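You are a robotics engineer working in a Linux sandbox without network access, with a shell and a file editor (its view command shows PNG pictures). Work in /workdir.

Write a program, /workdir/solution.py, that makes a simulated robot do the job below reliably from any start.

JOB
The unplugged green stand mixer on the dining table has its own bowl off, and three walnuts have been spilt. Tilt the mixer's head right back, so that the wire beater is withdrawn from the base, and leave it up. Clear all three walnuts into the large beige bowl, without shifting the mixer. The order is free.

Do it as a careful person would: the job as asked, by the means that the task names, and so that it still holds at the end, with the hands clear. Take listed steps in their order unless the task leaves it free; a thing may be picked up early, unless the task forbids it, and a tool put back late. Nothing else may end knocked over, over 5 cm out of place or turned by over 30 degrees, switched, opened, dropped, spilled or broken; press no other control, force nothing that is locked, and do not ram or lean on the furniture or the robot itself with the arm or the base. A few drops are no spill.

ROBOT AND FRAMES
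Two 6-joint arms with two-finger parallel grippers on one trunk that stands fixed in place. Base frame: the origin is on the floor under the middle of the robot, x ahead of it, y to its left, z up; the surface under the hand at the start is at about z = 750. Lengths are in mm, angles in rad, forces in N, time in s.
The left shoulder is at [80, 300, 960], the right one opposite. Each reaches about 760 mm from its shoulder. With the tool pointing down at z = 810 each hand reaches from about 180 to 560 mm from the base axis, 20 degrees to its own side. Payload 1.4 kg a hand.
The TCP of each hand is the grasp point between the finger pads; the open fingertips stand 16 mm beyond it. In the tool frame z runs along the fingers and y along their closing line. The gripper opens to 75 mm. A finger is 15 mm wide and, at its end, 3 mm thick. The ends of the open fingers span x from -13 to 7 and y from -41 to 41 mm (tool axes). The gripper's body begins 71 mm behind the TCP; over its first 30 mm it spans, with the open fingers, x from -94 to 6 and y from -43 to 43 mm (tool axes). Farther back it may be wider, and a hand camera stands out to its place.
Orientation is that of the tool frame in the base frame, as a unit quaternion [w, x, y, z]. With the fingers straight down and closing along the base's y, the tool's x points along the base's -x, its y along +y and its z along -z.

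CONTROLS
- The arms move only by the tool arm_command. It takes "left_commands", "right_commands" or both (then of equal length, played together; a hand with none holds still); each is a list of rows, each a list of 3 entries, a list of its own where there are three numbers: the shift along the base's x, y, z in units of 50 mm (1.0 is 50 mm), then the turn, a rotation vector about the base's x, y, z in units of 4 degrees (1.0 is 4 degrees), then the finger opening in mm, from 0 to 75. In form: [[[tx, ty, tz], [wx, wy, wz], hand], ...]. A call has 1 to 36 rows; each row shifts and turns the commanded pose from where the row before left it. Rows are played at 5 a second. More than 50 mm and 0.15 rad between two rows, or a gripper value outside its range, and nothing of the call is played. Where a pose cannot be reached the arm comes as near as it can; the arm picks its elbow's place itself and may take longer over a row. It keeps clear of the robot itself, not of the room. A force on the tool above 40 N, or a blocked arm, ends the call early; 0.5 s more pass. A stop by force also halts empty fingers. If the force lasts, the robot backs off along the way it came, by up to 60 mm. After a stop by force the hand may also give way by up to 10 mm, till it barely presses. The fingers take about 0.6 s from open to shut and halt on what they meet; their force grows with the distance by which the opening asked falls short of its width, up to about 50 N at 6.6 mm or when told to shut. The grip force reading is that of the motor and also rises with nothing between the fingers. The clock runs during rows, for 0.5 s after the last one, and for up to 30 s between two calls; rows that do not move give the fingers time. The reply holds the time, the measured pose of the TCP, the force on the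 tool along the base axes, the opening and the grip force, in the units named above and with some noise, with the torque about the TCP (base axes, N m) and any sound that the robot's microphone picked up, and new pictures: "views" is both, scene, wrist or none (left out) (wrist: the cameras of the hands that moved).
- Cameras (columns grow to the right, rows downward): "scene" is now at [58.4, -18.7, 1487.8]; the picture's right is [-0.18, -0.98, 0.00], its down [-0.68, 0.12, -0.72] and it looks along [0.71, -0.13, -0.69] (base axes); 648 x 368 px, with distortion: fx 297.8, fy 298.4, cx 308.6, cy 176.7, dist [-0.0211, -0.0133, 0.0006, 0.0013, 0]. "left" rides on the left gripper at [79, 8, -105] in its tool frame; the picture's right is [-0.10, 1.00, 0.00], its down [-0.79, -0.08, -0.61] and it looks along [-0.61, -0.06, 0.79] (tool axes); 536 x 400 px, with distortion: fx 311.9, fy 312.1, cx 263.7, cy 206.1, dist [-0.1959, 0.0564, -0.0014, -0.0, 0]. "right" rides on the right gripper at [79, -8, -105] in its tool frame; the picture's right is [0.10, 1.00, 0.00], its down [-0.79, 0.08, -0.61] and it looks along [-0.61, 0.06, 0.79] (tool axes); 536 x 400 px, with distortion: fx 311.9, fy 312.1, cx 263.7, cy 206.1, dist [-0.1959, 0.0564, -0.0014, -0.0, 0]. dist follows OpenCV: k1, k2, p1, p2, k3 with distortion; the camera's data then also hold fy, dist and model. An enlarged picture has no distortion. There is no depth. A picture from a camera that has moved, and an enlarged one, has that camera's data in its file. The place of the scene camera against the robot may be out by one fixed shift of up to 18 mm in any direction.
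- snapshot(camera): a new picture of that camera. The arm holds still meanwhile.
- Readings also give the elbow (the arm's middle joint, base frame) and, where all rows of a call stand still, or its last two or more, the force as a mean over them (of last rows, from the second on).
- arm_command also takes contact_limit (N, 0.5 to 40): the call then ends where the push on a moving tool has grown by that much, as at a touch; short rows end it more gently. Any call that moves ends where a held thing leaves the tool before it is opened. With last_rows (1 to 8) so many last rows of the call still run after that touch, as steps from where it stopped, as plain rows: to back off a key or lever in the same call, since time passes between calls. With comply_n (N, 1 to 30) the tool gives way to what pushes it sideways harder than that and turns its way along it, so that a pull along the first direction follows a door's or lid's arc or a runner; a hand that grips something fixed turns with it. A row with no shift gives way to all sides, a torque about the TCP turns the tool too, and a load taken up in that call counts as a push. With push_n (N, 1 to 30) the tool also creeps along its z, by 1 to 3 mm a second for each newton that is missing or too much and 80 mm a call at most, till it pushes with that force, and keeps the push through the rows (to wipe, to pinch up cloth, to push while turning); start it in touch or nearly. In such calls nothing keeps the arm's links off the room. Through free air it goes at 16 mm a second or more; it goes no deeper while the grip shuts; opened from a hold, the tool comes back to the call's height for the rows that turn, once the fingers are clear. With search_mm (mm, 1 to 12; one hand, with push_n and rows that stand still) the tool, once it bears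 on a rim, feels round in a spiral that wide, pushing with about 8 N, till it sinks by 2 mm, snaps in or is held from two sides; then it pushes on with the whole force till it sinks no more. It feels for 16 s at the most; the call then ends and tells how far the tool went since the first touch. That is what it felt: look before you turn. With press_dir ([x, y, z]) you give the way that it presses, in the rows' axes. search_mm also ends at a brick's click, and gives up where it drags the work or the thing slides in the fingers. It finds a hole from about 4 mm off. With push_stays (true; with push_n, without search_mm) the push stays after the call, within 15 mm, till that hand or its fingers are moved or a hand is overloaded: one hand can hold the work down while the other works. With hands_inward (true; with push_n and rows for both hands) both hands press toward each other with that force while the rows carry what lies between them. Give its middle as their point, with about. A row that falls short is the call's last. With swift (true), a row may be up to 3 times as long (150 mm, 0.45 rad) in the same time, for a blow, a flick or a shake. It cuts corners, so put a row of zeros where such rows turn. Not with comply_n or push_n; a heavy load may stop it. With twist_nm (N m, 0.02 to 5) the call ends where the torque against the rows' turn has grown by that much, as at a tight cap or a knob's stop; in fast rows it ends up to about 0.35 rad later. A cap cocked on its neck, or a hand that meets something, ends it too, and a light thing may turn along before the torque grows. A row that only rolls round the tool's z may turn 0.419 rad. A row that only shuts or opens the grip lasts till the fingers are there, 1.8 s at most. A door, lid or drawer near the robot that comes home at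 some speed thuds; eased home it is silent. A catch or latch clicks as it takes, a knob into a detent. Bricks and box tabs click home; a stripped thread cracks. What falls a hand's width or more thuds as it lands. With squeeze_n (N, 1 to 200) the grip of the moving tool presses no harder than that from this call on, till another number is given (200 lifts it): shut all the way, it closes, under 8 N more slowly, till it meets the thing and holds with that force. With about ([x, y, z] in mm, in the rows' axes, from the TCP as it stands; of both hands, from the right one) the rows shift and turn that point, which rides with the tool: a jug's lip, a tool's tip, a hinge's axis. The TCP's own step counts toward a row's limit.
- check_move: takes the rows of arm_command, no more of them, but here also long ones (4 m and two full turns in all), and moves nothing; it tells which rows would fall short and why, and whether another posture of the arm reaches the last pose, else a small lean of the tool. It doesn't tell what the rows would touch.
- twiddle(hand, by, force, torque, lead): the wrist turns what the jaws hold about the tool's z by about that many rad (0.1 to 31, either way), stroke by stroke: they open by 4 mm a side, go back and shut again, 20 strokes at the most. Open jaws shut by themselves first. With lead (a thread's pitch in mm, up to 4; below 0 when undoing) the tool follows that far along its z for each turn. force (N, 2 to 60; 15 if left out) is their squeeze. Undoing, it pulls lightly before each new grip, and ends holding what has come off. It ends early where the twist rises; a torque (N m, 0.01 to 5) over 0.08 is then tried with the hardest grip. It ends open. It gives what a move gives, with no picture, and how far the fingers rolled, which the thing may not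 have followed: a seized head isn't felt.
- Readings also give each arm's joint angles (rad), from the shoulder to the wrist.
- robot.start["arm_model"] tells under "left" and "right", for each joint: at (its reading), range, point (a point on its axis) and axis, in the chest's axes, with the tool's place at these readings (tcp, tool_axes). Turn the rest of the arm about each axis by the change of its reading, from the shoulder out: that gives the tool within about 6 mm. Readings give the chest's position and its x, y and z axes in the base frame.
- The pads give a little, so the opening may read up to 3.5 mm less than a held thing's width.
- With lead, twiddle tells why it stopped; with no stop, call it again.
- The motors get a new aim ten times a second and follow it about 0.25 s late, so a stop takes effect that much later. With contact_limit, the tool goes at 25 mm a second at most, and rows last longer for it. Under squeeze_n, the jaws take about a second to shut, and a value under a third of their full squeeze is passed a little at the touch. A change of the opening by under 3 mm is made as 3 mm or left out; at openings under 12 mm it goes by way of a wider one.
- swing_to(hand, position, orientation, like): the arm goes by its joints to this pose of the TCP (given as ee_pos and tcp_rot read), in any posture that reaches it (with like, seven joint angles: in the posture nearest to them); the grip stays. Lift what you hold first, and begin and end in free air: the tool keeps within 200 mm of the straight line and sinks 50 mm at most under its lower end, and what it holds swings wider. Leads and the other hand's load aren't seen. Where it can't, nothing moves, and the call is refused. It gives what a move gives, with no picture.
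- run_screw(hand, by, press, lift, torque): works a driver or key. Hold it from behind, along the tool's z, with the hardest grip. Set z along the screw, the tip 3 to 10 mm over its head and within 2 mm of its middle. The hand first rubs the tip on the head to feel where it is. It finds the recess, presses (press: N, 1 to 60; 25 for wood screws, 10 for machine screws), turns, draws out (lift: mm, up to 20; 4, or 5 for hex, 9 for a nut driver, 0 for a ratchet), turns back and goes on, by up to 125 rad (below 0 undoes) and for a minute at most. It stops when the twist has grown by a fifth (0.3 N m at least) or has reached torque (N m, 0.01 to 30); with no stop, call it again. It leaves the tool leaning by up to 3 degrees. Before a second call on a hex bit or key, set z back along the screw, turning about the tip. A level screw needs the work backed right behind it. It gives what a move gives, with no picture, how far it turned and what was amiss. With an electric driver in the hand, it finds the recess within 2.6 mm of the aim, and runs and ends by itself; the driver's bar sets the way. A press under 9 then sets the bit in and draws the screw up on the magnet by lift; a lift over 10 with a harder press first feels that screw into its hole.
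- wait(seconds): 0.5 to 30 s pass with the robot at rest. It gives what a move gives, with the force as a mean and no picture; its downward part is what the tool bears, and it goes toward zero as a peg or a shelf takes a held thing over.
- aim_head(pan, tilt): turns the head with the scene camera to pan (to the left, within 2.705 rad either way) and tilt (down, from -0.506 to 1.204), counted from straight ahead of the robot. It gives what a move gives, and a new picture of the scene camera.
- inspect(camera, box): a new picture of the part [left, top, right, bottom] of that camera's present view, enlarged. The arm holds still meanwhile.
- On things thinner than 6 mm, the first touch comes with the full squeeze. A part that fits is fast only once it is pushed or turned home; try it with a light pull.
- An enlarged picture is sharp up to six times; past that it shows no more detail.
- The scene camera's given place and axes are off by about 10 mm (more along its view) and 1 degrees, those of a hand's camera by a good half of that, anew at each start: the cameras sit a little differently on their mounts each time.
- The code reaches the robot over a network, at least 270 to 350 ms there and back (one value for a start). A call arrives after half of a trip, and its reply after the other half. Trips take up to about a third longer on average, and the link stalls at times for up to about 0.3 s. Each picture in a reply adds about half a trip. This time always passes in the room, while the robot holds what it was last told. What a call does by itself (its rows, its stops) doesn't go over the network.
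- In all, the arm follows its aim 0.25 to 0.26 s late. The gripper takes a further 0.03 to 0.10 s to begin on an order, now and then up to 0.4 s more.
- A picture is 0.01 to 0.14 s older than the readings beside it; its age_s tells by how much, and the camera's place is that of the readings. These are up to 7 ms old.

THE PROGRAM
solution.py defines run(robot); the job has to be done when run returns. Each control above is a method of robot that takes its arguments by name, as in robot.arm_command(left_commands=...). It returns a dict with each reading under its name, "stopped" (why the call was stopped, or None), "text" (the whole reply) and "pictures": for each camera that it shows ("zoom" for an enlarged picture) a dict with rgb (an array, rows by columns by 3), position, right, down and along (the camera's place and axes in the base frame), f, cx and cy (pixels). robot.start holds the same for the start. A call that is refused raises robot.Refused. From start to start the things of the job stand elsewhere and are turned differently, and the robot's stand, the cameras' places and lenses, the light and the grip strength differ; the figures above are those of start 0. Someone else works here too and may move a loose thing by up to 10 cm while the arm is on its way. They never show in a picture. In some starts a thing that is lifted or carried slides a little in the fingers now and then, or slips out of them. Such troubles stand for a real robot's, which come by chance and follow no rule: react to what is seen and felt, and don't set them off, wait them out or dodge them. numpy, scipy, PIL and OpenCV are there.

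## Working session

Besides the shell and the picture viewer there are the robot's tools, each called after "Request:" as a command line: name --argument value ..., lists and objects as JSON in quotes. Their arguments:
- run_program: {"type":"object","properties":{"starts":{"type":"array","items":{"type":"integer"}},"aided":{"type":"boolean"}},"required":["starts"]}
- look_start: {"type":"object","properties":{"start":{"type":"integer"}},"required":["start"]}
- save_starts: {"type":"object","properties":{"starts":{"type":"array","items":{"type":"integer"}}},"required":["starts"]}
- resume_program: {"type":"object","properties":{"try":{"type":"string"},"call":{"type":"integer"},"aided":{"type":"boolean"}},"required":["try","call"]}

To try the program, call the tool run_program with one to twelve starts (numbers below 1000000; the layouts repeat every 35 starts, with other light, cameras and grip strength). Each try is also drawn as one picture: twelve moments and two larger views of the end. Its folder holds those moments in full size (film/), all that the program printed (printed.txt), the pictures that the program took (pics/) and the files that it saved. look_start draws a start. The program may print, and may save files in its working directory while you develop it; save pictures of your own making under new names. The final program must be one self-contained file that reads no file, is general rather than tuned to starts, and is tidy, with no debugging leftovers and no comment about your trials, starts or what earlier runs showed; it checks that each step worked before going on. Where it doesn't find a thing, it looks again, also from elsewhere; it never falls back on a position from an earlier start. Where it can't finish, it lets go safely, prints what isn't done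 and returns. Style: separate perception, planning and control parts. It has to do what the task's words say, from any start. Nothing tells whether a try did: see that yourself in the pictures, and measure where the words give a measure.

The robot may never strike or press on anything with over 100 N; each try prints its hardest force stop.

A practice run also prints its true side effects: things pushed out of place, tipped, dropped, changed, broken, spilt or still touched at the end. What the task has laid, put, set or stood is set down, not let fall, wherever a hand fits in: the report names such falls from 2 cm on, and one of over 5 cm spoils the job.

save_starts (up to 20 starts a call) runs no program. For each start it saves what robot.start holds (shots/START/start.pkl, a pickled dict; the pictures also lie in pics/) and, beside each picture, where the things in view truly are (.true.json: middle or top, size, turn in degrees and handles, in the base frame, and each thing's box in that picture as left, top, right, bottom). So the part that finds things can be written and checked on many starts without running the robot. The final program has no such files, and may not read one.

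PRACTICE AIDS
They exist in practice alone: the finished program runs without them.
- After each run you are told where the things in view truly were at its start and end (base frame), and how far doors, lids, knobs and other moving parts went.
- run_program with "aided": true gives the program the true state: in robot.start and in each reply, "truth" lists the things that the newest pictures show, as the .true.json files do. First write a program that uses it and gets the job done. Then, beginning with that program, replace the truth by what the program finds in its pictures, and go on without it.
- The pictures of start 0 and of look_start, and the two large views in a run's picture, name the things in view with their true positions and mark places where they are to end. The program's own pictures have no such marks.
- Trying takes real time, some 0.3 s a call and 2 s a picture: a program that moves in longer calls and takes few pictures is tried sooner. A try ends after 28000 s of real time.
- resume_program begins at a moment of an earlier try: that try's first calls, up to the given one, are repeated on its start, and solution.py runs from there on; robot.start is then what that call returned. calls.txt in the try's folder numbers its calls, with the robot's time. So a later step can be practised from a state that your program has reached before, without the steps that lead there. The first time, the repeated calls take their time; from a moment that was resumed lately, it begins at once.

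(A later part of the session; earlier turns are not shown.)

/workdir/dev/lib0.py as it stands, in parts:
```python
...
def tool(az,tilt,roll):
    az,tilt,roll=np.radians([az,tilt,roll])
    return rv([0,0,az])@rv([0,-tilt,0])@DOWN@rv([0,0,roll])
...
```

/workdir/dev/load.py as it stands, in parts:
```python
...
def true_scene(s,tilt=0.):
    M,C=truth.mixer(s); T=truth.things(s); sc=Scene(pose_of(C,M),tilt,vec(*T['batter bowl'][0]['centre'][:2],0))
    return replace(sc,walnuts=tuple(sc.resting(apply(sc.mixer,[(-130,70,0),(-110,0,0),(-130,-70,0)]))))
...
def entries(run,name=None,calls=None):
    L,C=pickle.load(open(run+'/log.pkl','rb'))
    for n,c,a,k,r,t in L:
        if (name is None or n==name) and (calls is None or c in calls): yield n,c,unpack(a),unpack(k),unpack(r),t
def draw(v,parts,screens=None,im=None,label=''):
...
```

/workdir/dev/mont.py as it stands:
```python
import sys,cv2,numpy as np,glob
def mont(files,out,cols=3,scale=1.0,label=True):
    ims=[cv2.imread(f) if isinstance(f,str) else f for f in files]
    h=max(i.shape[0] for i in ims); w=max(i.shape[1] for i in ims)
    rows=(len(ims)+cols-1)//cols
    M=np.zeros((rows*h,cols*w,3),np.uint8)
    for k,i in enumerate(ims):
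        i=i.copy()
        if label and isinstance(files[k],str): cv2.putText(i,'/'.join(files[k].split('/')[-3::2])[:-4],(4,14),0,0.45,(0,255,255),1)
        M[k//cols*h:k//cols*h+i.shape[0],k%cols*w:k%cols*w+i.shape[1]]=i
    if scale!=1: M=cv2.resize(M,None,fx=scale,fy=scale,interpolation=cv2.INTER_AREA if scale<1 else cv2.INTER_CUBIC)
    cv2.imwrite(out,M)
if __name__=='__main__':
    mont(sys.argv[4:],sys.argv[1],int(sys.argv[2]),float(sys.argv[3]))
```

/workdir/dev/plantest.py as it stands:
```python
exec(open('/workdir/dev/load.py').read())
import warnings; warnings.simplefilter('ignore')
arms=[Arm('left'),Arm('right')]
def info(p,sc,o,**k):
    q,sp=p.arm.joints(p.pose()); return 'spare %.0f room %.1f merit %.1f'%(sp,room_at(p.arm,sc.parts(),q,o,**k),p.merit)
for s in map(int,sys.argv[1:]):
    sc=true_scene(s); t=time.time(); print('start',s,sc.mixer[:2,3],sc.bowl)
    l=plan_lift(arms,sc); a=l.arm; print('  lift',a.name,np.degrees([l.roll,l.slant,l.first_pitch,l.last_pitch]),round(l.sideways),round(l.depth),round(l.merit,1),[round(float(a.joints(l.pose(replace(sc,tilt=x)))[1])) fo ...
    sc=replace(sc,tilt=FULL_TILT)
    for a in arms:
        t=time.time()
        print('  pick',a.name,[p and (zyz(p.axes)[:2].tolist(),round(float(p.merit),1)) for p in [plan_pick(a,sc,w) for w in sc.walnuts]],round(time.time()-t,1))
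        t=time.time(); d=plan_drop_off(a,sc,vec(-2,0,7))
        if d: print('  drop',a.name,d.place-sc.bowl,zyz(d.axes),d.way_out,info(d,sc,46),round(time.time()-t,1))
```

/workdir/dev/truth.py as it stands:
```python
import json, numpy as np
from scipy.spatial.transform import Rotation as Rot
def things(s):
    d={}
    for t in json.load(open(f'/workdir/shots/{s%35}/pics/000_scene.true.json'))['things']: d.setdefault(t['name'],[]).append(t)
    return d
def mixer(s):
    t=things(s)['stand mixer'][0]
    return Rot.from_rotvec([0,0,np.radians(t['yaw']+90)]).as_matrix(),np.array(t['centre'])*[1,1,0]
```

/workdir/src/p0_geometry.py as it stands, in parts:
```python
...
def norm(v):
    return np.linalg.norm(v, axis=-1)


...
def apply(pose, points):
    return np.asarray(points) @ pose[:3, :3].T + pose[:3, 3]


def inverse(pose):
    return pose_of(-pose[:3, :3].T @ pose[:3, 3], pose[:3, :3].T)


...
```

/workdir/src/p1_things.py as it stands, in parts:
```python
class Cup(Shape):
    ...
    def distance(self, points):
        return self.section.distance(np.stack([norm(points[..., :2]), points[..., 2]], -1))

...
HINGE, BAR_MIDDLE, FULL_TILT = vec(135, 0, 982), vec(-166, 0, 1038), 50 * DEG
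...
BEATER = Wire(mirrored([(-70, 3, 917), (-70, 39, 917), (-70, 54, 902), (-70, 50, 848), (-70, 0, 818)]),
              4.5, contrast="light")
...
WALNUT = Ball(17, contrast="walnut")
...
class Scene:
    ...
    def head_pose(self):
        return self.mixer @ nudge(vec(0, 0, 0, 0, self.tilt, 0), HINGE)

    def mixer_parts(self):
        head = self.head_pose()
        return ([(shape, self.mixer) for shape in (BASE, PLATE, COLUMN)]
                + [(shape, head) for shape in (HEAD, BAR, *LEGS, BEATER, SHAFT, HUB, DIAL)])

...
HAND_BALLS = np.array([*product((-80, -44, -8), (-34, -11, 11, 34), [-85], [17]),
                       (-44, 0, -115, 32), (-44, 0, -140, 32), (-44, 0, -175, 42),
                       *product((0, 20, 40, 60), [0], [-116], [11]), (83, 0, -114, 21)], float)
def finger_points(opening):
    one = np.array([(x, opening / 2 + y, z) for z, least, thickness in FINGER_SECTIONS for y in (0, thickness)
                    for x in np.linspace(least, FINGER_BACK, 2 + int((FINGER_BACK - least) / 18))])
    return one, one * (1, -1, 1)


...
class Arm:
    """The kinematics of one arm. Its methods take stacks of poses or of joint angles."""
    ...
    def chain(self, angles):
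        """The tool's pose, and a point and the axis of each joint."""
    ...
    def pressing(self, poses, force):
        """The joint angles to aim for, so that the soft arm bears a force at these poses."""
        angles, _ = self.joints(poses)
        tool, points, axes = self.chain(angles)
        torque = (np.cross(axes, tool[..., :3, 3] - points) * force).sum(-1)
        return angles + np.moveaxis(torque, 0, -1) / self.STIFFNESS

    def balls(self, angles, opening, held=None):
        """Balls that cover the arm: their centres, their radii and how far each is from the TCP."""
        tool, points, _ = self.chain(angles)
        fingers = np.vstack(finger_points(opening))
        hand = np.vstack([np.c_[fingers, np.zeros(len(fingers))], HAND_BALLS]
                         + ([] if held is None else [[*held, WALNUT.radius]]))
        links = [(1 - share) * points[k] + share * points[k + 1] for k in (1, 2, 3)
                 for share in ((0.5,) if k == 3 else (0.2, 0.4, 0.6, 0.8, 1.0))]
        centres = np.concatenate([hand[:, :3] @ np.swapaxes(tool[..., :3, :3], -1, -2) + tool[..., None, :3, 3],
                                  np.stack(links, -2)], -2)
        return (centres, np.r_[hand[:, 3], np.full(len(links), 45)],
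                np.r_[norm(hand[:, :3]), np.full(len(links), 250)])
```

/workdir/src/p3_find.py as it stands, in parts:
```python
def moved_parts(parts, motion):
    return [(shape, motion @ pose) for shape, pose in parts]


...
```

View /tmp/m.png

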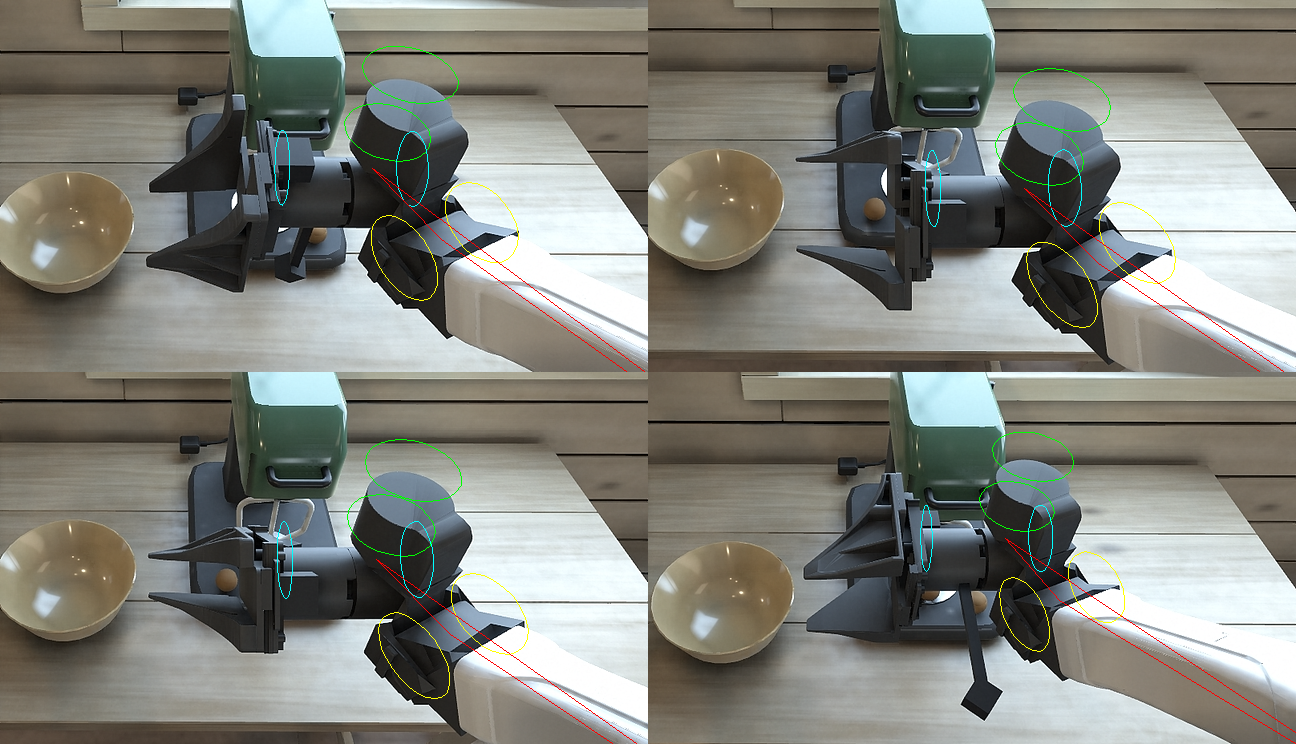

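```bash
cd /workdir && python3 - <<'E'
s=open('src/p1_things.py').read()
old=s[s.index("        tool, points, _ = self.chain(angles)\n        fingers"):]
new='''        tool, points, axes = self.chain(angles)
        fingers = np.vstack(finger_points(opening))
        hand = np.vstack([np.c_[fingers, np.zeros(len(fingers))], HAND_BALLS]
                         + ([] if held is None else [[*held, WALNUT.radius]]))
        links = [((1 - share) * points[k] + share * points[k + 1], 45) for k in (1, 2, 3)
                 for share in ((0.5,) if k == 3 else (0.2, 0.4, 0.6, 0.8, 1.0))]
        motor = [((1 - share) * points[4] + share * points[3] + self.side * height * axes[4], 35)
                 for share, height in ((0, 30), (0, 62), (0.3, 50))]
        middles, radii = zip(*links, *motor)
        centres = np.concatenate([hand[:, :3] @ np.swapaxes(tool[..., :3, :3], -1, -2) + tool[..., None, :3, 3],
                                  np.stack(middles, -2)], -2)
        return centres, np.r_[hand[:, 3], radii], np.r_[norm(hand[:, :3]), np.full(len(radii), 250)]
'''
open('src/p1_things.py','w').write(s.replace(old,new))
E
cat > /tmp/a.py <<'E'
exec(open('/workdir/dev/load.py').read())
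arm=Arm('left')
for run,s in (('009_start2',2),('009_start29',29)):
    L,C=pickle.load(open('runs/%s/log.pkl'%run,'rb'))
    sc=true_scene(s,FULL_TILT)
    r=next(r for c,a,r in C if r.get('stopped'))
    q=np.array(r['left_joint angles'])[[0,1,3,4,5,6]]
    cen,rad,d=arm.balls(q,62); print((BEATER.distance(apply(inverse(sc.head_pose()),cen))-rad)[-5:])
E
python3 /tmp/a.py; time python3 dev/plantest.py 0 1 2 6 9 18 28 29
```

```text
[ 64.4  35.5  -1.5 -12.7   8.7]
[71.3 37.3  1.9  3.  22.1]
start 0 [ 720. -150.] [575. 162.   0.]
  lift right [ 90.    0.5   2.9 -24.5] 1 1 -6.8 [94, 59] 6.8
  pick left [([-36.0, 51.0], -2.3), ([-41.0, 55.0], -11.7), None] 1.1
  drop left [-20.9   7.8 784.5] [-19.  18.  -2.] [-20.7   7.3 101.5] spare 57 room 10.3 merit -4.1 1.7
  pick right [([7.0, 35.0], -1.3), ([40.0, 50.0], -2.9), ([9.0, 37.0], -1.0)] 2.7
start 1 [ 670. -100.] [552. 191.   0.]
  lift right [ 90.    0.5   3.  -24.8] 0 1 -6.7 [92, 90] 11.0
  pick left [([-34.0, 36.0], -1.0), ([-42.0, 51.0], -2.4), ([-25.0, 55.0], -4.5)] 2.2
  drop left [-14.6   9.9 782.1] [-19.  13.  -0.] [-16.6   5.6 103.9] spare 58 room 9.2 merit -3.9 1.9
  pick right [([-1.0, 29.0], -1.2), ([41.0, 50.0], -2.8), ([15.0, 36.0], -1.0)] 2.9
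start 2 [670.   0.] [473. 280.   0.]
  lift right [ 90.   -0.    0.6 -24.8] 0 1 -6.7 [96, 51] 12.2
  pick left [([-26.0, 36.0], -1.0), ([-42.0, 51.0], -2.6), ([-25.0, 40.0], -1.7)] 2.6
  drop left [ -1.9  -1.2 781.9] [-6.  8.  1.] [-10.9   1.1 104.1] spare 111 room 9.5 merit -3.1 2.5
  pick right [([25.0, 40.0], -1.7), ([41.0, 51.0], -2.6), ([26.0, 36.0], -1.0)] 2.6
start 6 [721.  14.] [399. 123.   0.]
  lift right [-90.   -1.8  -1.  -24.8] 6 3 -12.1 [99, 12] 7.6
  pick left [([-0.0, 48.0], -3.0), ([-19.0, 53.0], -7.5), None] 1.4
  drop left [ -9.3   5.2 781.4] [-26.   6.   1.] [ -8.7   4.3 104.6] spare 143 room 9.3 merit -3.1 2.7
  pick right [([28.0, 36.0], -1.0), ([4.0, 51.0], -2.8), ([20.0, 49.0], -2.2)] 2.5
  drop right [-10.2 -14.5 781.9] [52. 21.  0.] [-24.  -31.  104.1] spare 55 room 8.4 merit -4.1 1.8
start 9 [686. -21.] [354.  60.   0.]
  lift right [-90.   -0.8   4.1 -25.2] 2 1 -6.9 [88, 51] 10.0
  pick left [([-75.0, 48.0], -3.2), ([-52.0, 54.0], -7.4), None] 1.4
  drop left [  2.2   0.6 782.2] [-40.   8.   2.] [ -5.7   4.8 103.8] spare 141 room 9.6 merit -3.1 2.8
  pick right [([26.0, 36.0], -1.0), ([3.0, 51.0], -2.8), ([22.0, 38.0], -1.4)] 2.7
  drop right [ -4.4 -10.2 783. ] [53.  9. -0.] [ -4.1  -5.4 103. ] spare 74 room 10.1 merit -3.3 2.3
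start 18 [721.  85.] [491. 218.   0.]
  lift left [-90.  -19.8   0.7 -20.8] 1 6 -13.8 [63, 14] 4.5
  pick left [([-15.0, 33.0], -2.2), ([-15.0, 51.0], -2.9), None] 1.7
  drop left [-10.5   5.7 782.1] [-11.   7.  -1.] [-10.2   1.9 103.9] spare 91 room 9.7 merit -3.1 2.5
  pick right [([33.0, 43.0], -1.6), ([45.0, 55.0], -4.2), ([22.0, 55.0], -2.6)] 2.3
  drop right [ -3.7 -10.3 781.3] [50. 43. -7.] [-52.5 -62.5 104.7] spare 10 room 2.6 merit -15.4 0.8
start 28 [720. -50.] [513. 271.   0.]
  lift right [ 90.   -0.1  -0.1 -25.4] -3 1 -8.1 [98, 32] 8.2
  pick left [([-28.0, 38.0], -1.1), ([-42.0, 52.0], -2.7), ([-24.0, 55.0], -4.3)] 2.2
  drop left [-11.1  -6.3 782.3] [-8.  8. -0.] [-12.2   1.6 103.7] spare 78 room 9.8 merit -3.2 2.4
  pick right [([24.0, 43.0], -1.8), ([41.0, 51.0], -2.8), ([18.0, 36.0], -1.0)] 2.6
start 29 [ 615. -120.] [697. 178.   0.]
  lift left [ 90.    0.2   1.6 -24.9] 2 1 -7.4 [97, 40] 10.7
  pick left [([-41.0, 35.0], -1.2), ([-5.0, 49.0], -3.0), ([-42.0, 37.0], -1.1)] 2.6
  drop left [-12.2  -3.2 785.3] [-11.  42.  -6.] [-86.1  16.7 100.7] spare 31 room 4.7 merit -10.1 0.9
  pick right [([-19.0, 55.0], -5.4), ([16.0, 51.0], -2.7), ([28.0, 37.0], -1.1)] 2.6
real	2m12.726s
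user	1m58.494s
sys	0m14.406s
```

```bash
cd /workdir && cat > /tmp/a.py <<'E'
exec(open('/workdir/dev/load.py').read())
ims=[]
for run in ('009_start2','009_start0','009_start29'):
    for n,c,a,k,r,t in list(entries('runs/'+run,'align'))[:3]:
        v,parts=a[0],a[1]
        ims.append(draw(v,moved_parts(parts,r[0]),label='%s %d %.2f'%(run,c,r[1])))
mont(ims,'/tmp/m2.png',3)
E
python3 /tmp/a.py
```

```text
(no output)
```

View /tmp/m2.png

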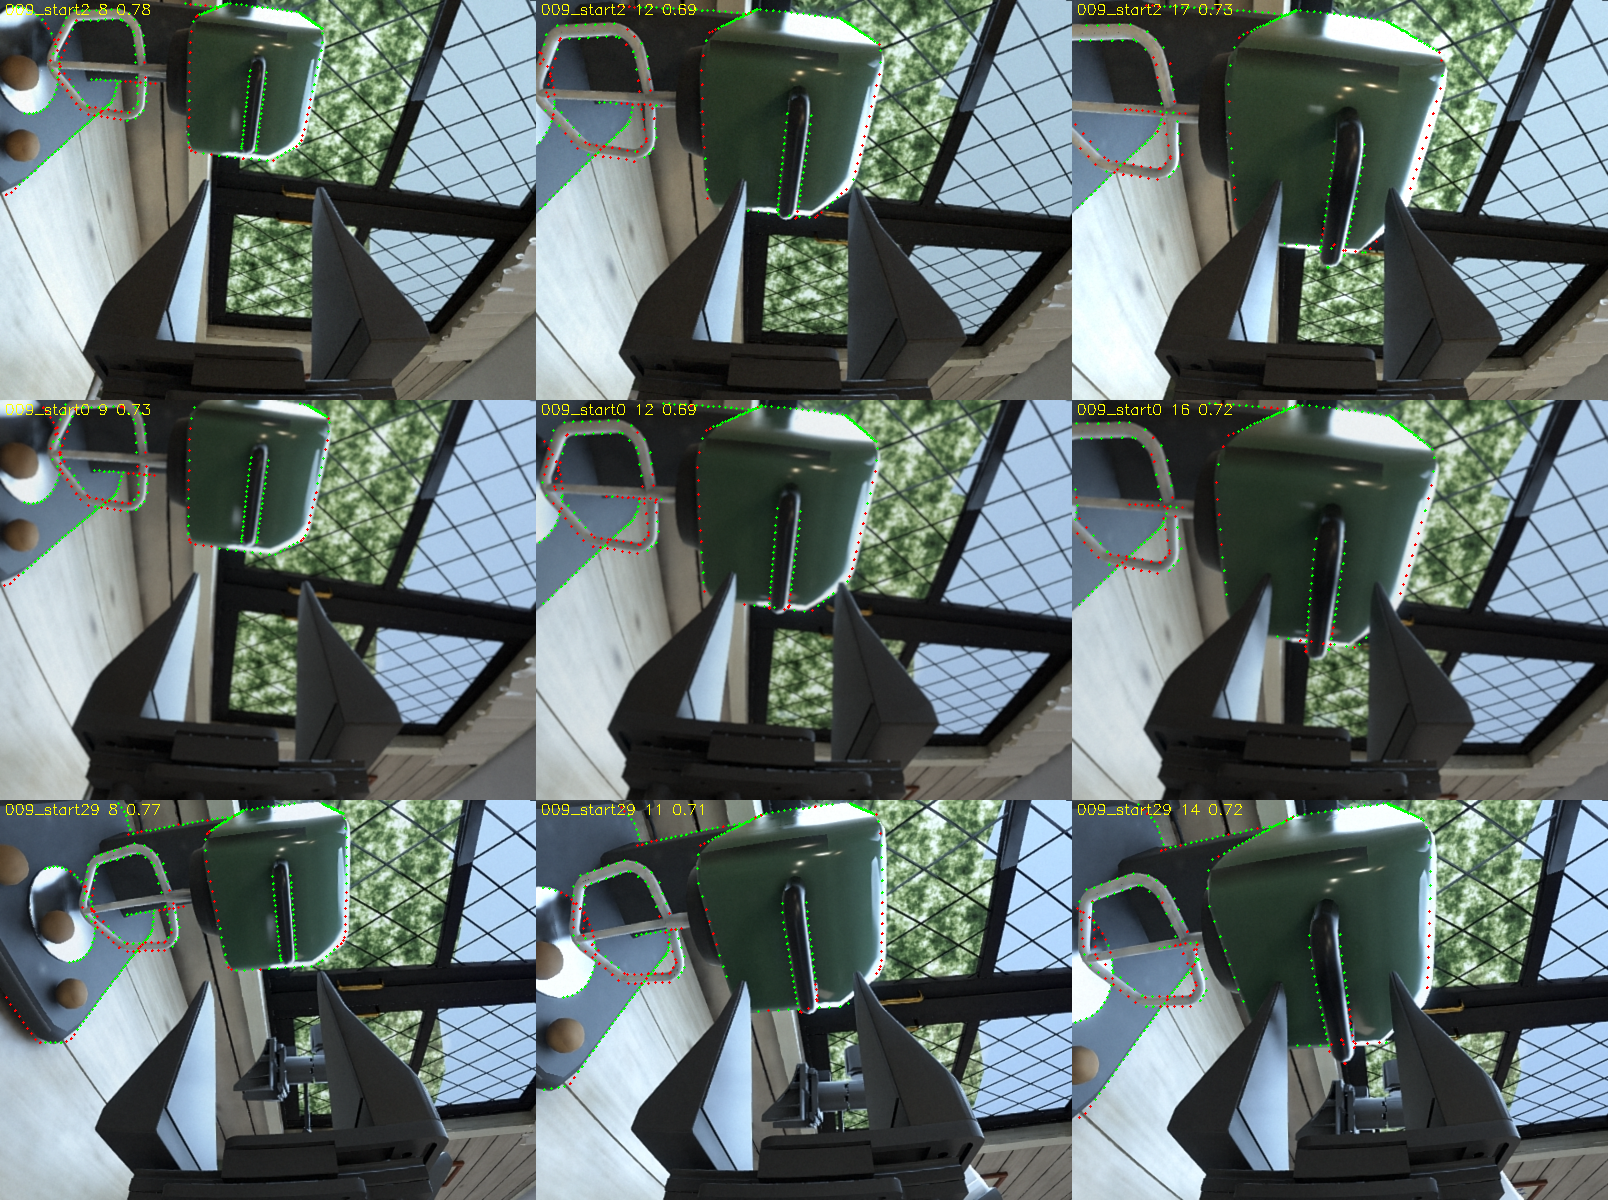

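```bash
cd /workdir && cat dev/geomfit.py | cut -c1-260; cat dev/truth.py; python3 - <<'E'
import json,glob
for f in glob.glob('shots/2/pics/*scene*.true.json')+glob.glob('shots/2/*scene*.true.json'):
    for t in json.load(open(f)): print(t)
E
```

```text
import sys; sys.path.insert(0,'dev')
exec(open('src/p0_geometry.py').read()); exec(open('src/p2_vision.py').read())
import pickle, truth
from mont import mont
np.set_printoptions(suppress=True,linewidth=200,precision=1)
G=dict(b0l=172,b0w=120,b1z=776,b1l=175,b1w=123,b2l=167,b2w=115,bc=21,
 h0z=978,h0f=-135,h0b=145,h0w=58,h1z=1015,h1b=172,h2z=1061,h2f=-139,h2w=61,h2b=175,h3z=1098,h3f=-94,h3b=173,h3w=56,hc=11,
 lv=35,lc=7,hr=5.5,dr=52,dz=790,tz=822,lw=51,lz=851,uw=55,uz=901,tw=45,tz2=915,wr=3.5,cf=58,cb=158,cw=58,R=16.5,wz=0.5)
try: G.update(pickle.load(open('dev/G.pkl','rb')))
except Exception: pass
def shapes(g):
    g=type('g',(),g)
    I=np.eye(4)
    P=[slab((759,-g.b0l,g.b0l,g.b0w,g.bc),(g.b1z,-g.b1l,g.b1l,g.b1w,g.bc),(785,-g.b2l,g.b2l,g.b2w,g.bc),contrast='dark'),
     slab((g.h0z,g.h0f,g.h0b,g.h0w,g.hc),(g.h1z,(g.h0f+g.h2f)/2,g.h1b,(g.h0w+g.h2w)/2,g.hc),(g.h2z,g.h2f,g.h2b,g.h2w,g.hc),(g.h3z,g.h3f,g.h3b,g.h3w,g.hc),contrast='any'),
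     Wire(mirrored([(-143,g.lv,1038),(-166+g.lc,g.lv,1038),(-166,g.lv-g.lc,1038)]),6,contrast='on green',spacing=4),
     Block(np.vstack([circle((-70,0,790.5),g.dr,32),circle((-70,0,785),g.dr,32)]),contrast='light'),
     Wire(mirrored([(-70,3,g.tz2),(-70,g.tw,g.tz2),(-70,g.uw,g.uz),(-70,g.lw,g.lz),(-70,0,g.tz)]),g.wr,contrast='light'),
     slab((785,g.cf,g.cb,g.cw,8),(974,g.cf,g.cb,g.cw,8),contrast='dark')]
    return [(p,I) for p in P]+[(Ball(17,contrast='warm'),pose_of(c)) for c in((-130,70,799),(-130,-70,799),(-110,0,804.5))]
def draw(v,parts):
    im=cv2.resize(v.rgb[:,:,::-1],None,fx=1.5,fy=1.5,interpolation=cv2.INTER_CUBIC); o=Outline(v,parts); off,cl=o.edges(3)
    for p,n,f,c in zip(o.pixels,o.normals,off,cl):
        cv2.circle(im,tuple(int(a) for a in((p+.5)*1.5-.5)*4),5,(0,255,0) if c>.3 and abs(f)<1.2 else (0,0,255),-1,shift=2)
    return im
if __name__=='__main__':
  runs=[]
  for s in [0,1,2,6,9,18,28,29,64,47,45,49]:
    log=pickle.load(open(f'runs/007_start{s}/log.pkl','rb')); M,C=truth.mixer(s); T=pose_of(C,M)
    vs=[View(p['zoom'],inverse(T)) for tag,_,r,p in log if tag in('all','base','head')]
    runs.append([s,vs,np.zeros(6)])
  log=pickle.load(open('runs/005_start0/log.pkl','rb')); M,C=truth.mixer(0); T=pose_of(C,M)
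  pics=[p for _,_,r,p in log if p]
  runs.append(['h1',[View(pics[0]['right'],inverse(T))],np.zeros(6)]); runs.append(['h2',[View(pics[1]['right'],inverse(T)),View(pics[2]['zoom'],inverse(T))],np.zeros(6)])
  sp=vec(15,15,15,.02,.02,.02); base=shapes(G)
  bld=lambda P,vs: (lambda x:[(p,nudge(x,vs[0].eye)@t) for p,t in P])
  for r in runs:
    v=r[1][0]; sh,sc=Outline(v,base).best_shift(24,3); r[2][3:]=v.pose[:3,:3]@vec(-sh[1],sh[0],0)/v.focal[0]
    r[2],sup=fit_outline(r[1],bld(base,r[1]),r[2],sp,[10,8,6,4,3],prior=np.zeros(6)); print(r[0],sh,round(sc,2),r[2]*[1,1,1,57,57,57],round(sup,2))
  from scipy.spatial import cKDTree
  keys=list(G)
  for it,reach in enumerate([6,5,4,3,3]):
    P0=shapes(G); Ps=[shapes({**G,k:G[k]+.2}) for k in keys]; A=[];B=[];W=[]
    for i,(s,vs,x) in enumerate(runs):
      N=nudge(x,vs[0].eye); eye=apply(inverse(N),vs[0].eye)
      def dense(p,t):
        sp0=p.spacing; p.spacing=1.; l,n=p.outline(apply(inverse(t),eye)); p.spacing=sp0; return apply(t,l),n
      D=[[dense(p,t) for p,t in P] for P in Ps]; trees=[[cKDTree(unit(d[0]-eye)) for d in dd] for dd in D]
      for v in vs:
        parts=bld(P0,vs)(x); o=Outline(v,parts); off,cl=o.edges(reach); J=np.zeros((len(off),len(keys)+6*len(runs)))
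        for k in range(6): J[:,len(keys)+6*i+k]=((o.placed(bld(P0,vs)(x+1e-3*sp*np.eye(6)[k]))-o.pixels)*o.normals).sum(1)*1e3
        for j,(p,t) in enumerate(P0):
          m=o.part==j
          if not m.any(): continue
          pts=apply(t,o.local[m]); ray=unit(pts-eye)
          for k in range(len(keys)):
            _,ix=trees[k][j].query(ray); q,n=D[k][j][0][ix],D[k][j][1][ix]
            J[m,k]=np.clip(((q-pts)*n).sum(1)/.2,-2,2)*v.focal[0]/((apply(N,pts)-v.eye)@v.pose[:3,2])
        A.append(J);B.append(off);W.append(cl)
    A=np.vstack(A);B=np.concatenate(B);W=np.concatenate(W); d=np.zeros(A.shape[1])
    pr=np.r_[np.full(len(keys),1/3**2),np.ones(6*len(runs))]; x0=np.r_[np.zeros(len(keys)),np.concatenate([-r[2]/sp for r in runs])]
    for tol in(3,2,1.2,1,1):
        w=.1*W/(1+((B-A@d)/tol)**2)**2; d=np.linalg.solve(A.T@(w[:,None]*A)+np.diag(pr),A.T@(w*B)+pr*x0)
    for k,dd in zip(keys,d): G[k]+=dd
    for i,r in enumerate(runs): r[2]=r[2]+d[len(keys)+6*i:][:6]*sp
    print(np.median(abs(B-A@d)),{k:round(float(v),1) for k,v in G.items()} if it==4 else '')
  pickle.dump(G,open('dev/G.pkl','wb')); pickle.dump({r[0]:r[2] for r in runs},open('dev/camcorr.pkl','wb'))
  P=shapes(G); mont([draw(v,bld(P,r[1])(r[2])) for r in runs if r[0] in(47,'h1','h2') for v in r[1][-2:]],'/tmp/m.png',2,0.8)
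import json, numpy as np
from scipy.spatial.transform import Rotation as Rot
def things(s):
    d={}
    for t in json.load(open(f'/workdir/shots/{s%35}/pics/000_scene.true.json'))['things']: d.setdefault(t['name'],[]).append(t)
    return d
def mixer(s):
    t=things(s)['stand mixer'][0]
    return Rot.from_rotvec([0,0,np.radians(t['yaw']+90)]).as_matrix(),np.array(t['centre'])*[1,1,0]
time_s
things
```

```bash
cd /workdir && python3 - <<'E'
import json,pickle
for t in json.load(open('shots/2/pics/000_scene.true.json'))['things']: print(t)
L,C=pickle.load(open('runs/009_start2/log.pkl','rb'))
print()
for t in C[69][2]['truth']: print(t)
E
grep -v "from .* push" runs/009_start6/printed.txt | cut -c1-170 | sed -n 1,75p
```

```text
{'name': 'stand mixer head', 'centre': [681.0, 0.0, 1036.0], 'handles': [[504.0, 0.0, 1038.0]], 'moves': 'turns', 'axis': [0.0, 1.0, 0.0], 'pivot': [805.0, 0.0, 982.0], 'now': -0.0, 'shut_open': [0.0, 50.0], 'box': [381, 103, 453, 214]}
{'name': 'walnut', 'centre': [540.0, -70.0, 800.0], 'size': [34.0, 34.0, 31.0], 'yaw': 0.0, 'tilt': 0, 'foot_top_z': [785.0, 816.0], 'box': [409, 250, 422, 263]}
{'name': 'batter bowl', 'centre': [473.0, 280.0, 796.0], 'size': [210.0, 200.0, 91.0], 'yaw': -17.0, 'tilt': 0, 'foot_top_z': [750.0, 841.0], 'box': [255, 202, 328, 264]}
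{'name': 'walnut', 'centre': [540.0, 70.0, 800.0], 'size': [34.0, 34.0, 31.0], 'yaw': 0.0, 'tilt': 0, 'foot_top_z': [785.0, 816.0], 'box': [361, 234, 373, 246]}
{'name': 'walnut', 'centre': [560.0, 0.0, 806.0], 'size': [34.0, 34.0, 31.0], 'yaw': 0.0, 'tilt': 0, 'foot_top_z': [790.0, 821.0], 'box': [386, 235, 398, 247]}
{'name': 'stand mixer beater', 'centre': [600.0, 0.0, 881.0], 'moves': 'turns', 'axis': [0.0, 0.0, 1.0], 'pivot': [600.0, 0.0, 938.0], 'now': 0.0, 'shut_open': [0.0, 180.0], 'box': [380, 202, 424, 231]}
{'name': 'stand mixer', 'centre': [670.0, 0.0, 862.0], 'size': [254.0, 350.0, 224.0], 'yaw': -90.0, 'tilt': 0, 'foot_top_z': [750.0, 974.0], 'box': [348, 177, 440, 279]}

{'name': 'stand mixer head', 'centre': [766.0, 0.0, 1112.0], 'handles': [[654.0, 0.0, 1249.0]], 'moves': 'turns', 'axis': [0.0, 1.0, 0.0], 'pivot': [805.0, 0.0, 982.0], 'now': 50.0, 'shut_open': [0.0, 50.0]}
{'name': 'walnut', 'centre': [540.0, -70.0, 800.0], 'size': [34.0, 34.0, 31.0], 'yaw': 0.0, 'tilt': 0, 'foot_top_z': [785.0, 816.0]}
{'name': 'batter bowl', 'centre': [473.0, 280.0, 796.0], 'size': [210.0, 200.0, 91.0], 'yaw': -17.0, 'tilt': 0, 'foot_top_z': [750.0, 841.0]}
{'name': 'walnut', 'centre': [540.0, 70.0, 800.0], 'size': [34.0, 34.0, 31.0], 'yaw': 0.0, 'tilt': 0, 'foot_top_z': [785.0, 816.0]}
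{'name': 'walnut', 'centre': [560.0, 0.0, 806.0], 'size': [34.0, 34.0, 31.0], 'yaw': 0.0, 'tilt': 0, 'foot_top_z': [790.0, 821.0]}
mounts [(array([-3.1, -3.2,  8.7]), 0.98), (array([ 7.5, -0.4, -9.6]), 0.94)]
  [4] fit_mixer [720.5  17.6   0. ] yaw 43.7 tilt -0.2 sup 0.76 [('r head', -0.0)]
  [4] find_bowl [396.2 132.5   0. ] sup 1.00 err [-3. 10.  0.]
  [5] find_bowl [395.4 131.6   0.9] sup 0.94 err [-4.  9.  1.]
  [5] find_walnuts 
  [6] find_walnuts [ 675.2 -123.   799. ] e[-4.  4. -1.] [577.3 -22.4 799.1] e[-3.  6. -1.] [640.8 -58.6 804.3] e[-2.  5. -2.]
  plan_lift right [-90.   -0.6   0.6 -24.1] 6 2 merit -12.2
  [8] align shift [ 14.1  -9.9 -10.5] turn [0.8 3.2 4.5] sup 0.78
  [11] align shift [-2.1  0.6 -0.3] turn [ 0.1 -0.2 -0.6] sup 0.75
  [14] align shift [-1.3  0.1 -0.2] turn [ 0.1 -0.1 -0.1] sup 0.68
   [19] right open 0 width 11.1 force 27.1 tcp [ 606.1 -105.1 1027.9]
   [61] right open 26 width 25.6 force 0.1 tcp [ 715.9   -1.5 1240.8]
  [65] fit_mixer [742.9   8.6  -9.3] yaw 44.0 tilt 51.0 sup 0.62 [('r head', 49.9)]
  [65] find_bowl [407.2 122.4  -0. ] sup 1.00 err [ 8. -1. -0.]
  [66] find_bowl [406.5 121.6   0.7] sup 0.91 err [ 8. -1.  1.]
  [66] find_walnuts 
  [67] find_walnuts [588.2 -32.8 799.1] e[ 8. -5. -1.] [ 686.  -133.3  799. ] e[ 7. -6. -1.] [651.6 -68.9 804.3] e[ 9. -5. -2.]
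  plan_drop_off left [402.3 123.  783.3] [-31.   8.  -0.] merit -3.3 (2s)
  plan_drop_off right [396.1 102.3 785.5] [59. 20. -2.] merit -4.5 (1s)
  plan_clearing right [588.2 -32.8 799.1] [27. 36.  0.] merit -0.9 (7s)
  [69] find_walnuts [576.5 -28.4 794.3] e[-4. -0. -6.]
  [74] find_walnuts [581.8 -30.2 792.4] e[ 2. -2. -8.]
  [79] find_walnuts [585.9 -32.9 792. ] e[ 6. -5. -8.]
   [84] right open 0 width 32.9 force 16.8 tcp [583.5 -34.4 797.7]
  plan_drop_off right [396.7 105.1 784.5] [60. 24.  2.] merit -4.8 (1s)
  [87] find_bowl [390.8 123.4  -4. ] sup 0.48 err [-6. -1. -4.]
   [91] right open 46 width 45.9 force 0.1 tcp [582.1 -37.1 798.8]
Setback: the hand's camera does not find the bowl.
  [95] fit_mixer [742.9   8.5  -9.3] yaw 44.0 tilt 50.9 sup 0.62 [('r head', 49.9)]
  [95] find_bowl [405.7 123.4  -0. ] sup 1.00 err [ 9. -1. -0.]
  [96] find_bowl [404.9 122.7   0.7] sup 0.89 err [ 8. -1.  1.]
  [96] find_walnuts 
  [97] find_walnuts [585.4 -34.7 799.1] e[ 8. -5. -1.] [ 685.9 -133.3  799. ] e[ 7. -6. -1.] [651.5 -68.9 804.3] e[ 9. -5. -2.]
  plan_drop_off left [397.4 127.7 783. ] [-28.   7.   0.] merit -3.3 (3s)
  plan_drop_off right [390.7 112.4 783.3] [48. 24.  0.] merit -4.4 (2s)
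  plan_clearing right [585.4 -34.7 799.1] [27. 35.  0.] merit -0.9 (8s)
  [99] find_walnuts [573.7 -30.4 794.3] e[-3. -0. -6.]
  [104] find_walnuts [577.9 -33.1 792.6] e[ 1. -3. -7.]
  [109] find_walnuts [582.6 -35.1 792. ] e[ 6. -5. -8.]
   [114] right open 0 width 32.9 force 16.7 tcp [580.9 -37.2 797.7]
  plan_drop_off right [393.9 108.8 783.6] [55. 21.  1.] merit -4.6 (1s)
  [117] find_bowl [365.5 122.4  -0.5] sup 0.48 err [-16. -12.  -1.]
   [121] right open 46 width 45.9 force 0.2 tcp [578.8 -37.8 799.1]
Setback: the hand's camera does not find the bowl.
  [125] fit_mixer [742.6   8.4  -9.3] yaw 44.0 tilt 50.9 sup 0.65 [('r head', 49.9)]
  [125] find_bowl [390.3 133.4   0. ] sup 1.00 err [ 8. -1.  0.]
  [126] find_bowl [389.4 132.7   0.9] sup 1.00 err [ 7. -1.  1.]
  [126] find_walnuts 
  [127] find_walnuts [583.1 -36.7 799.1] e[ 8. -5. -1.] [ 686.  -133.3  799. ] e[ 7. -6. -1.] [651.6 -68.9 804.3] e[ 9. -5. -2.]
  plan_drop_off left [390.5 136.6 783.2] [-30.   8.  -1.] merit -3.4 (3s)
  plan_drop_off right [377.6 120.5 781.8] [54. 20. -0.] merit -4.6 (1s)
  plan_clearing right [583.1 -36.7 799.1] [27. 34. -0.] merit -0.8 (7s)
  [129] find_walnuts [572.  -32.4 794. ] e[-3. -0. -6.]
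  [133] find_walnuts [574.8 -35.1 793.4] e[-0. -3. -7.]
  [138] find_walnuts [580.4 -37.1 792. ] e[ 5. -5. -8.]
   [143] right open 0 width 32.8 force 16.4 tcp [579.4 -37.8 797.5]
  plan_drop_off right [378.9 120.  783. ] [46. 21. -0.] merit -4.8 (2s)
  [146] find_bowl [377.1 127.6   2.2] sup 0.55 err [-5. -6.  2.]
  [146] find_walnuts 
  plan_drop_off right [361.7 113.6 785.4] [46. 21. -0.] merit -4.6 (2s)
   [150] right open 46 width 45.8 force 0.0 tcp [358.  110.6 788.7]
  [154] fit_mixer [742.7   8.4  -9.3] yaw 44.1 tilt 50.9 sup 0.64 [('r head', 49.9)]
  [154] find_bowl [390.2 133.4   0. ] sup 1.00 err [ 8. -1.  0.]
  [155] find_bowl [389.4 132.8   0.9] sup 0.99 err [ 7. -1.  1.]
  [155] find_walnuts [360.8 110.5 774.1] e[ 9. -1.  3.]
  [156] find_walnuts [ 686.  -133.3  799. ] e[ 7. -6. -1.] [651.6 -68.9 804.3] e[ 9. -5. -2.]
  plan_drop_off left [395.7 133.  783.2] [ 9.  9. -1.] merit -3.8 (2s)
  plan_drop_off right [395.7 125.7 777.6] [54. 28.  3.] merit -7.7 (1s)
  plan_clearing right [651.6 -68.9 804.3] [22. 47.  0.] merit -1.9 (11s)
  [158] find_walnuts [645.4 -60.5 796.6] e[ 2.  3. -9.]
  [163] find_walnuts 
Setback: the walnut is no longer where it was.
  [167] fit_mixer [742.8   8.4  -9.3] yaw 44.1 tilt 50.9 sup 0.63 [('r head', 49.9)]
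  [167] find_bowl [390.3 133.4   0. ] sup 1.00 err [ 8. -1.  0.]
  [168] find_bowl [389.4 132.7   0.9] sup 1.00 err [ 7. -1.  1.]
```

```bash
cd /workdir && cat > /tmp/a.py <<'E'
exec(open('/workdir/dev/load.py').read())
ims=[]
for run in ('009_start29','009_start6'):
    for n,c,a,k,r,t in list(entries('runs/'+run,'fit_mixer'))[:2]:
        v=a[0][0]; v.pose=r[1]@v.pose
        ims.append(cv2.resize(draw(v,r[0].mixer_parts(),label='%s %d %.2f'%(run,c,r[2])),None,fx=1.5,fy=1.5,interpolation=cv2.INTER_CUBIC)); print(ims[-1].shape)
mont(ims,'/tmp/m2.png',4,0.9)
E
python3 /tmp/a.py
```

```text
(558, 972, 3)
(558, 972, 3)
(558, 972, 3)
(558, 972, 3)
```

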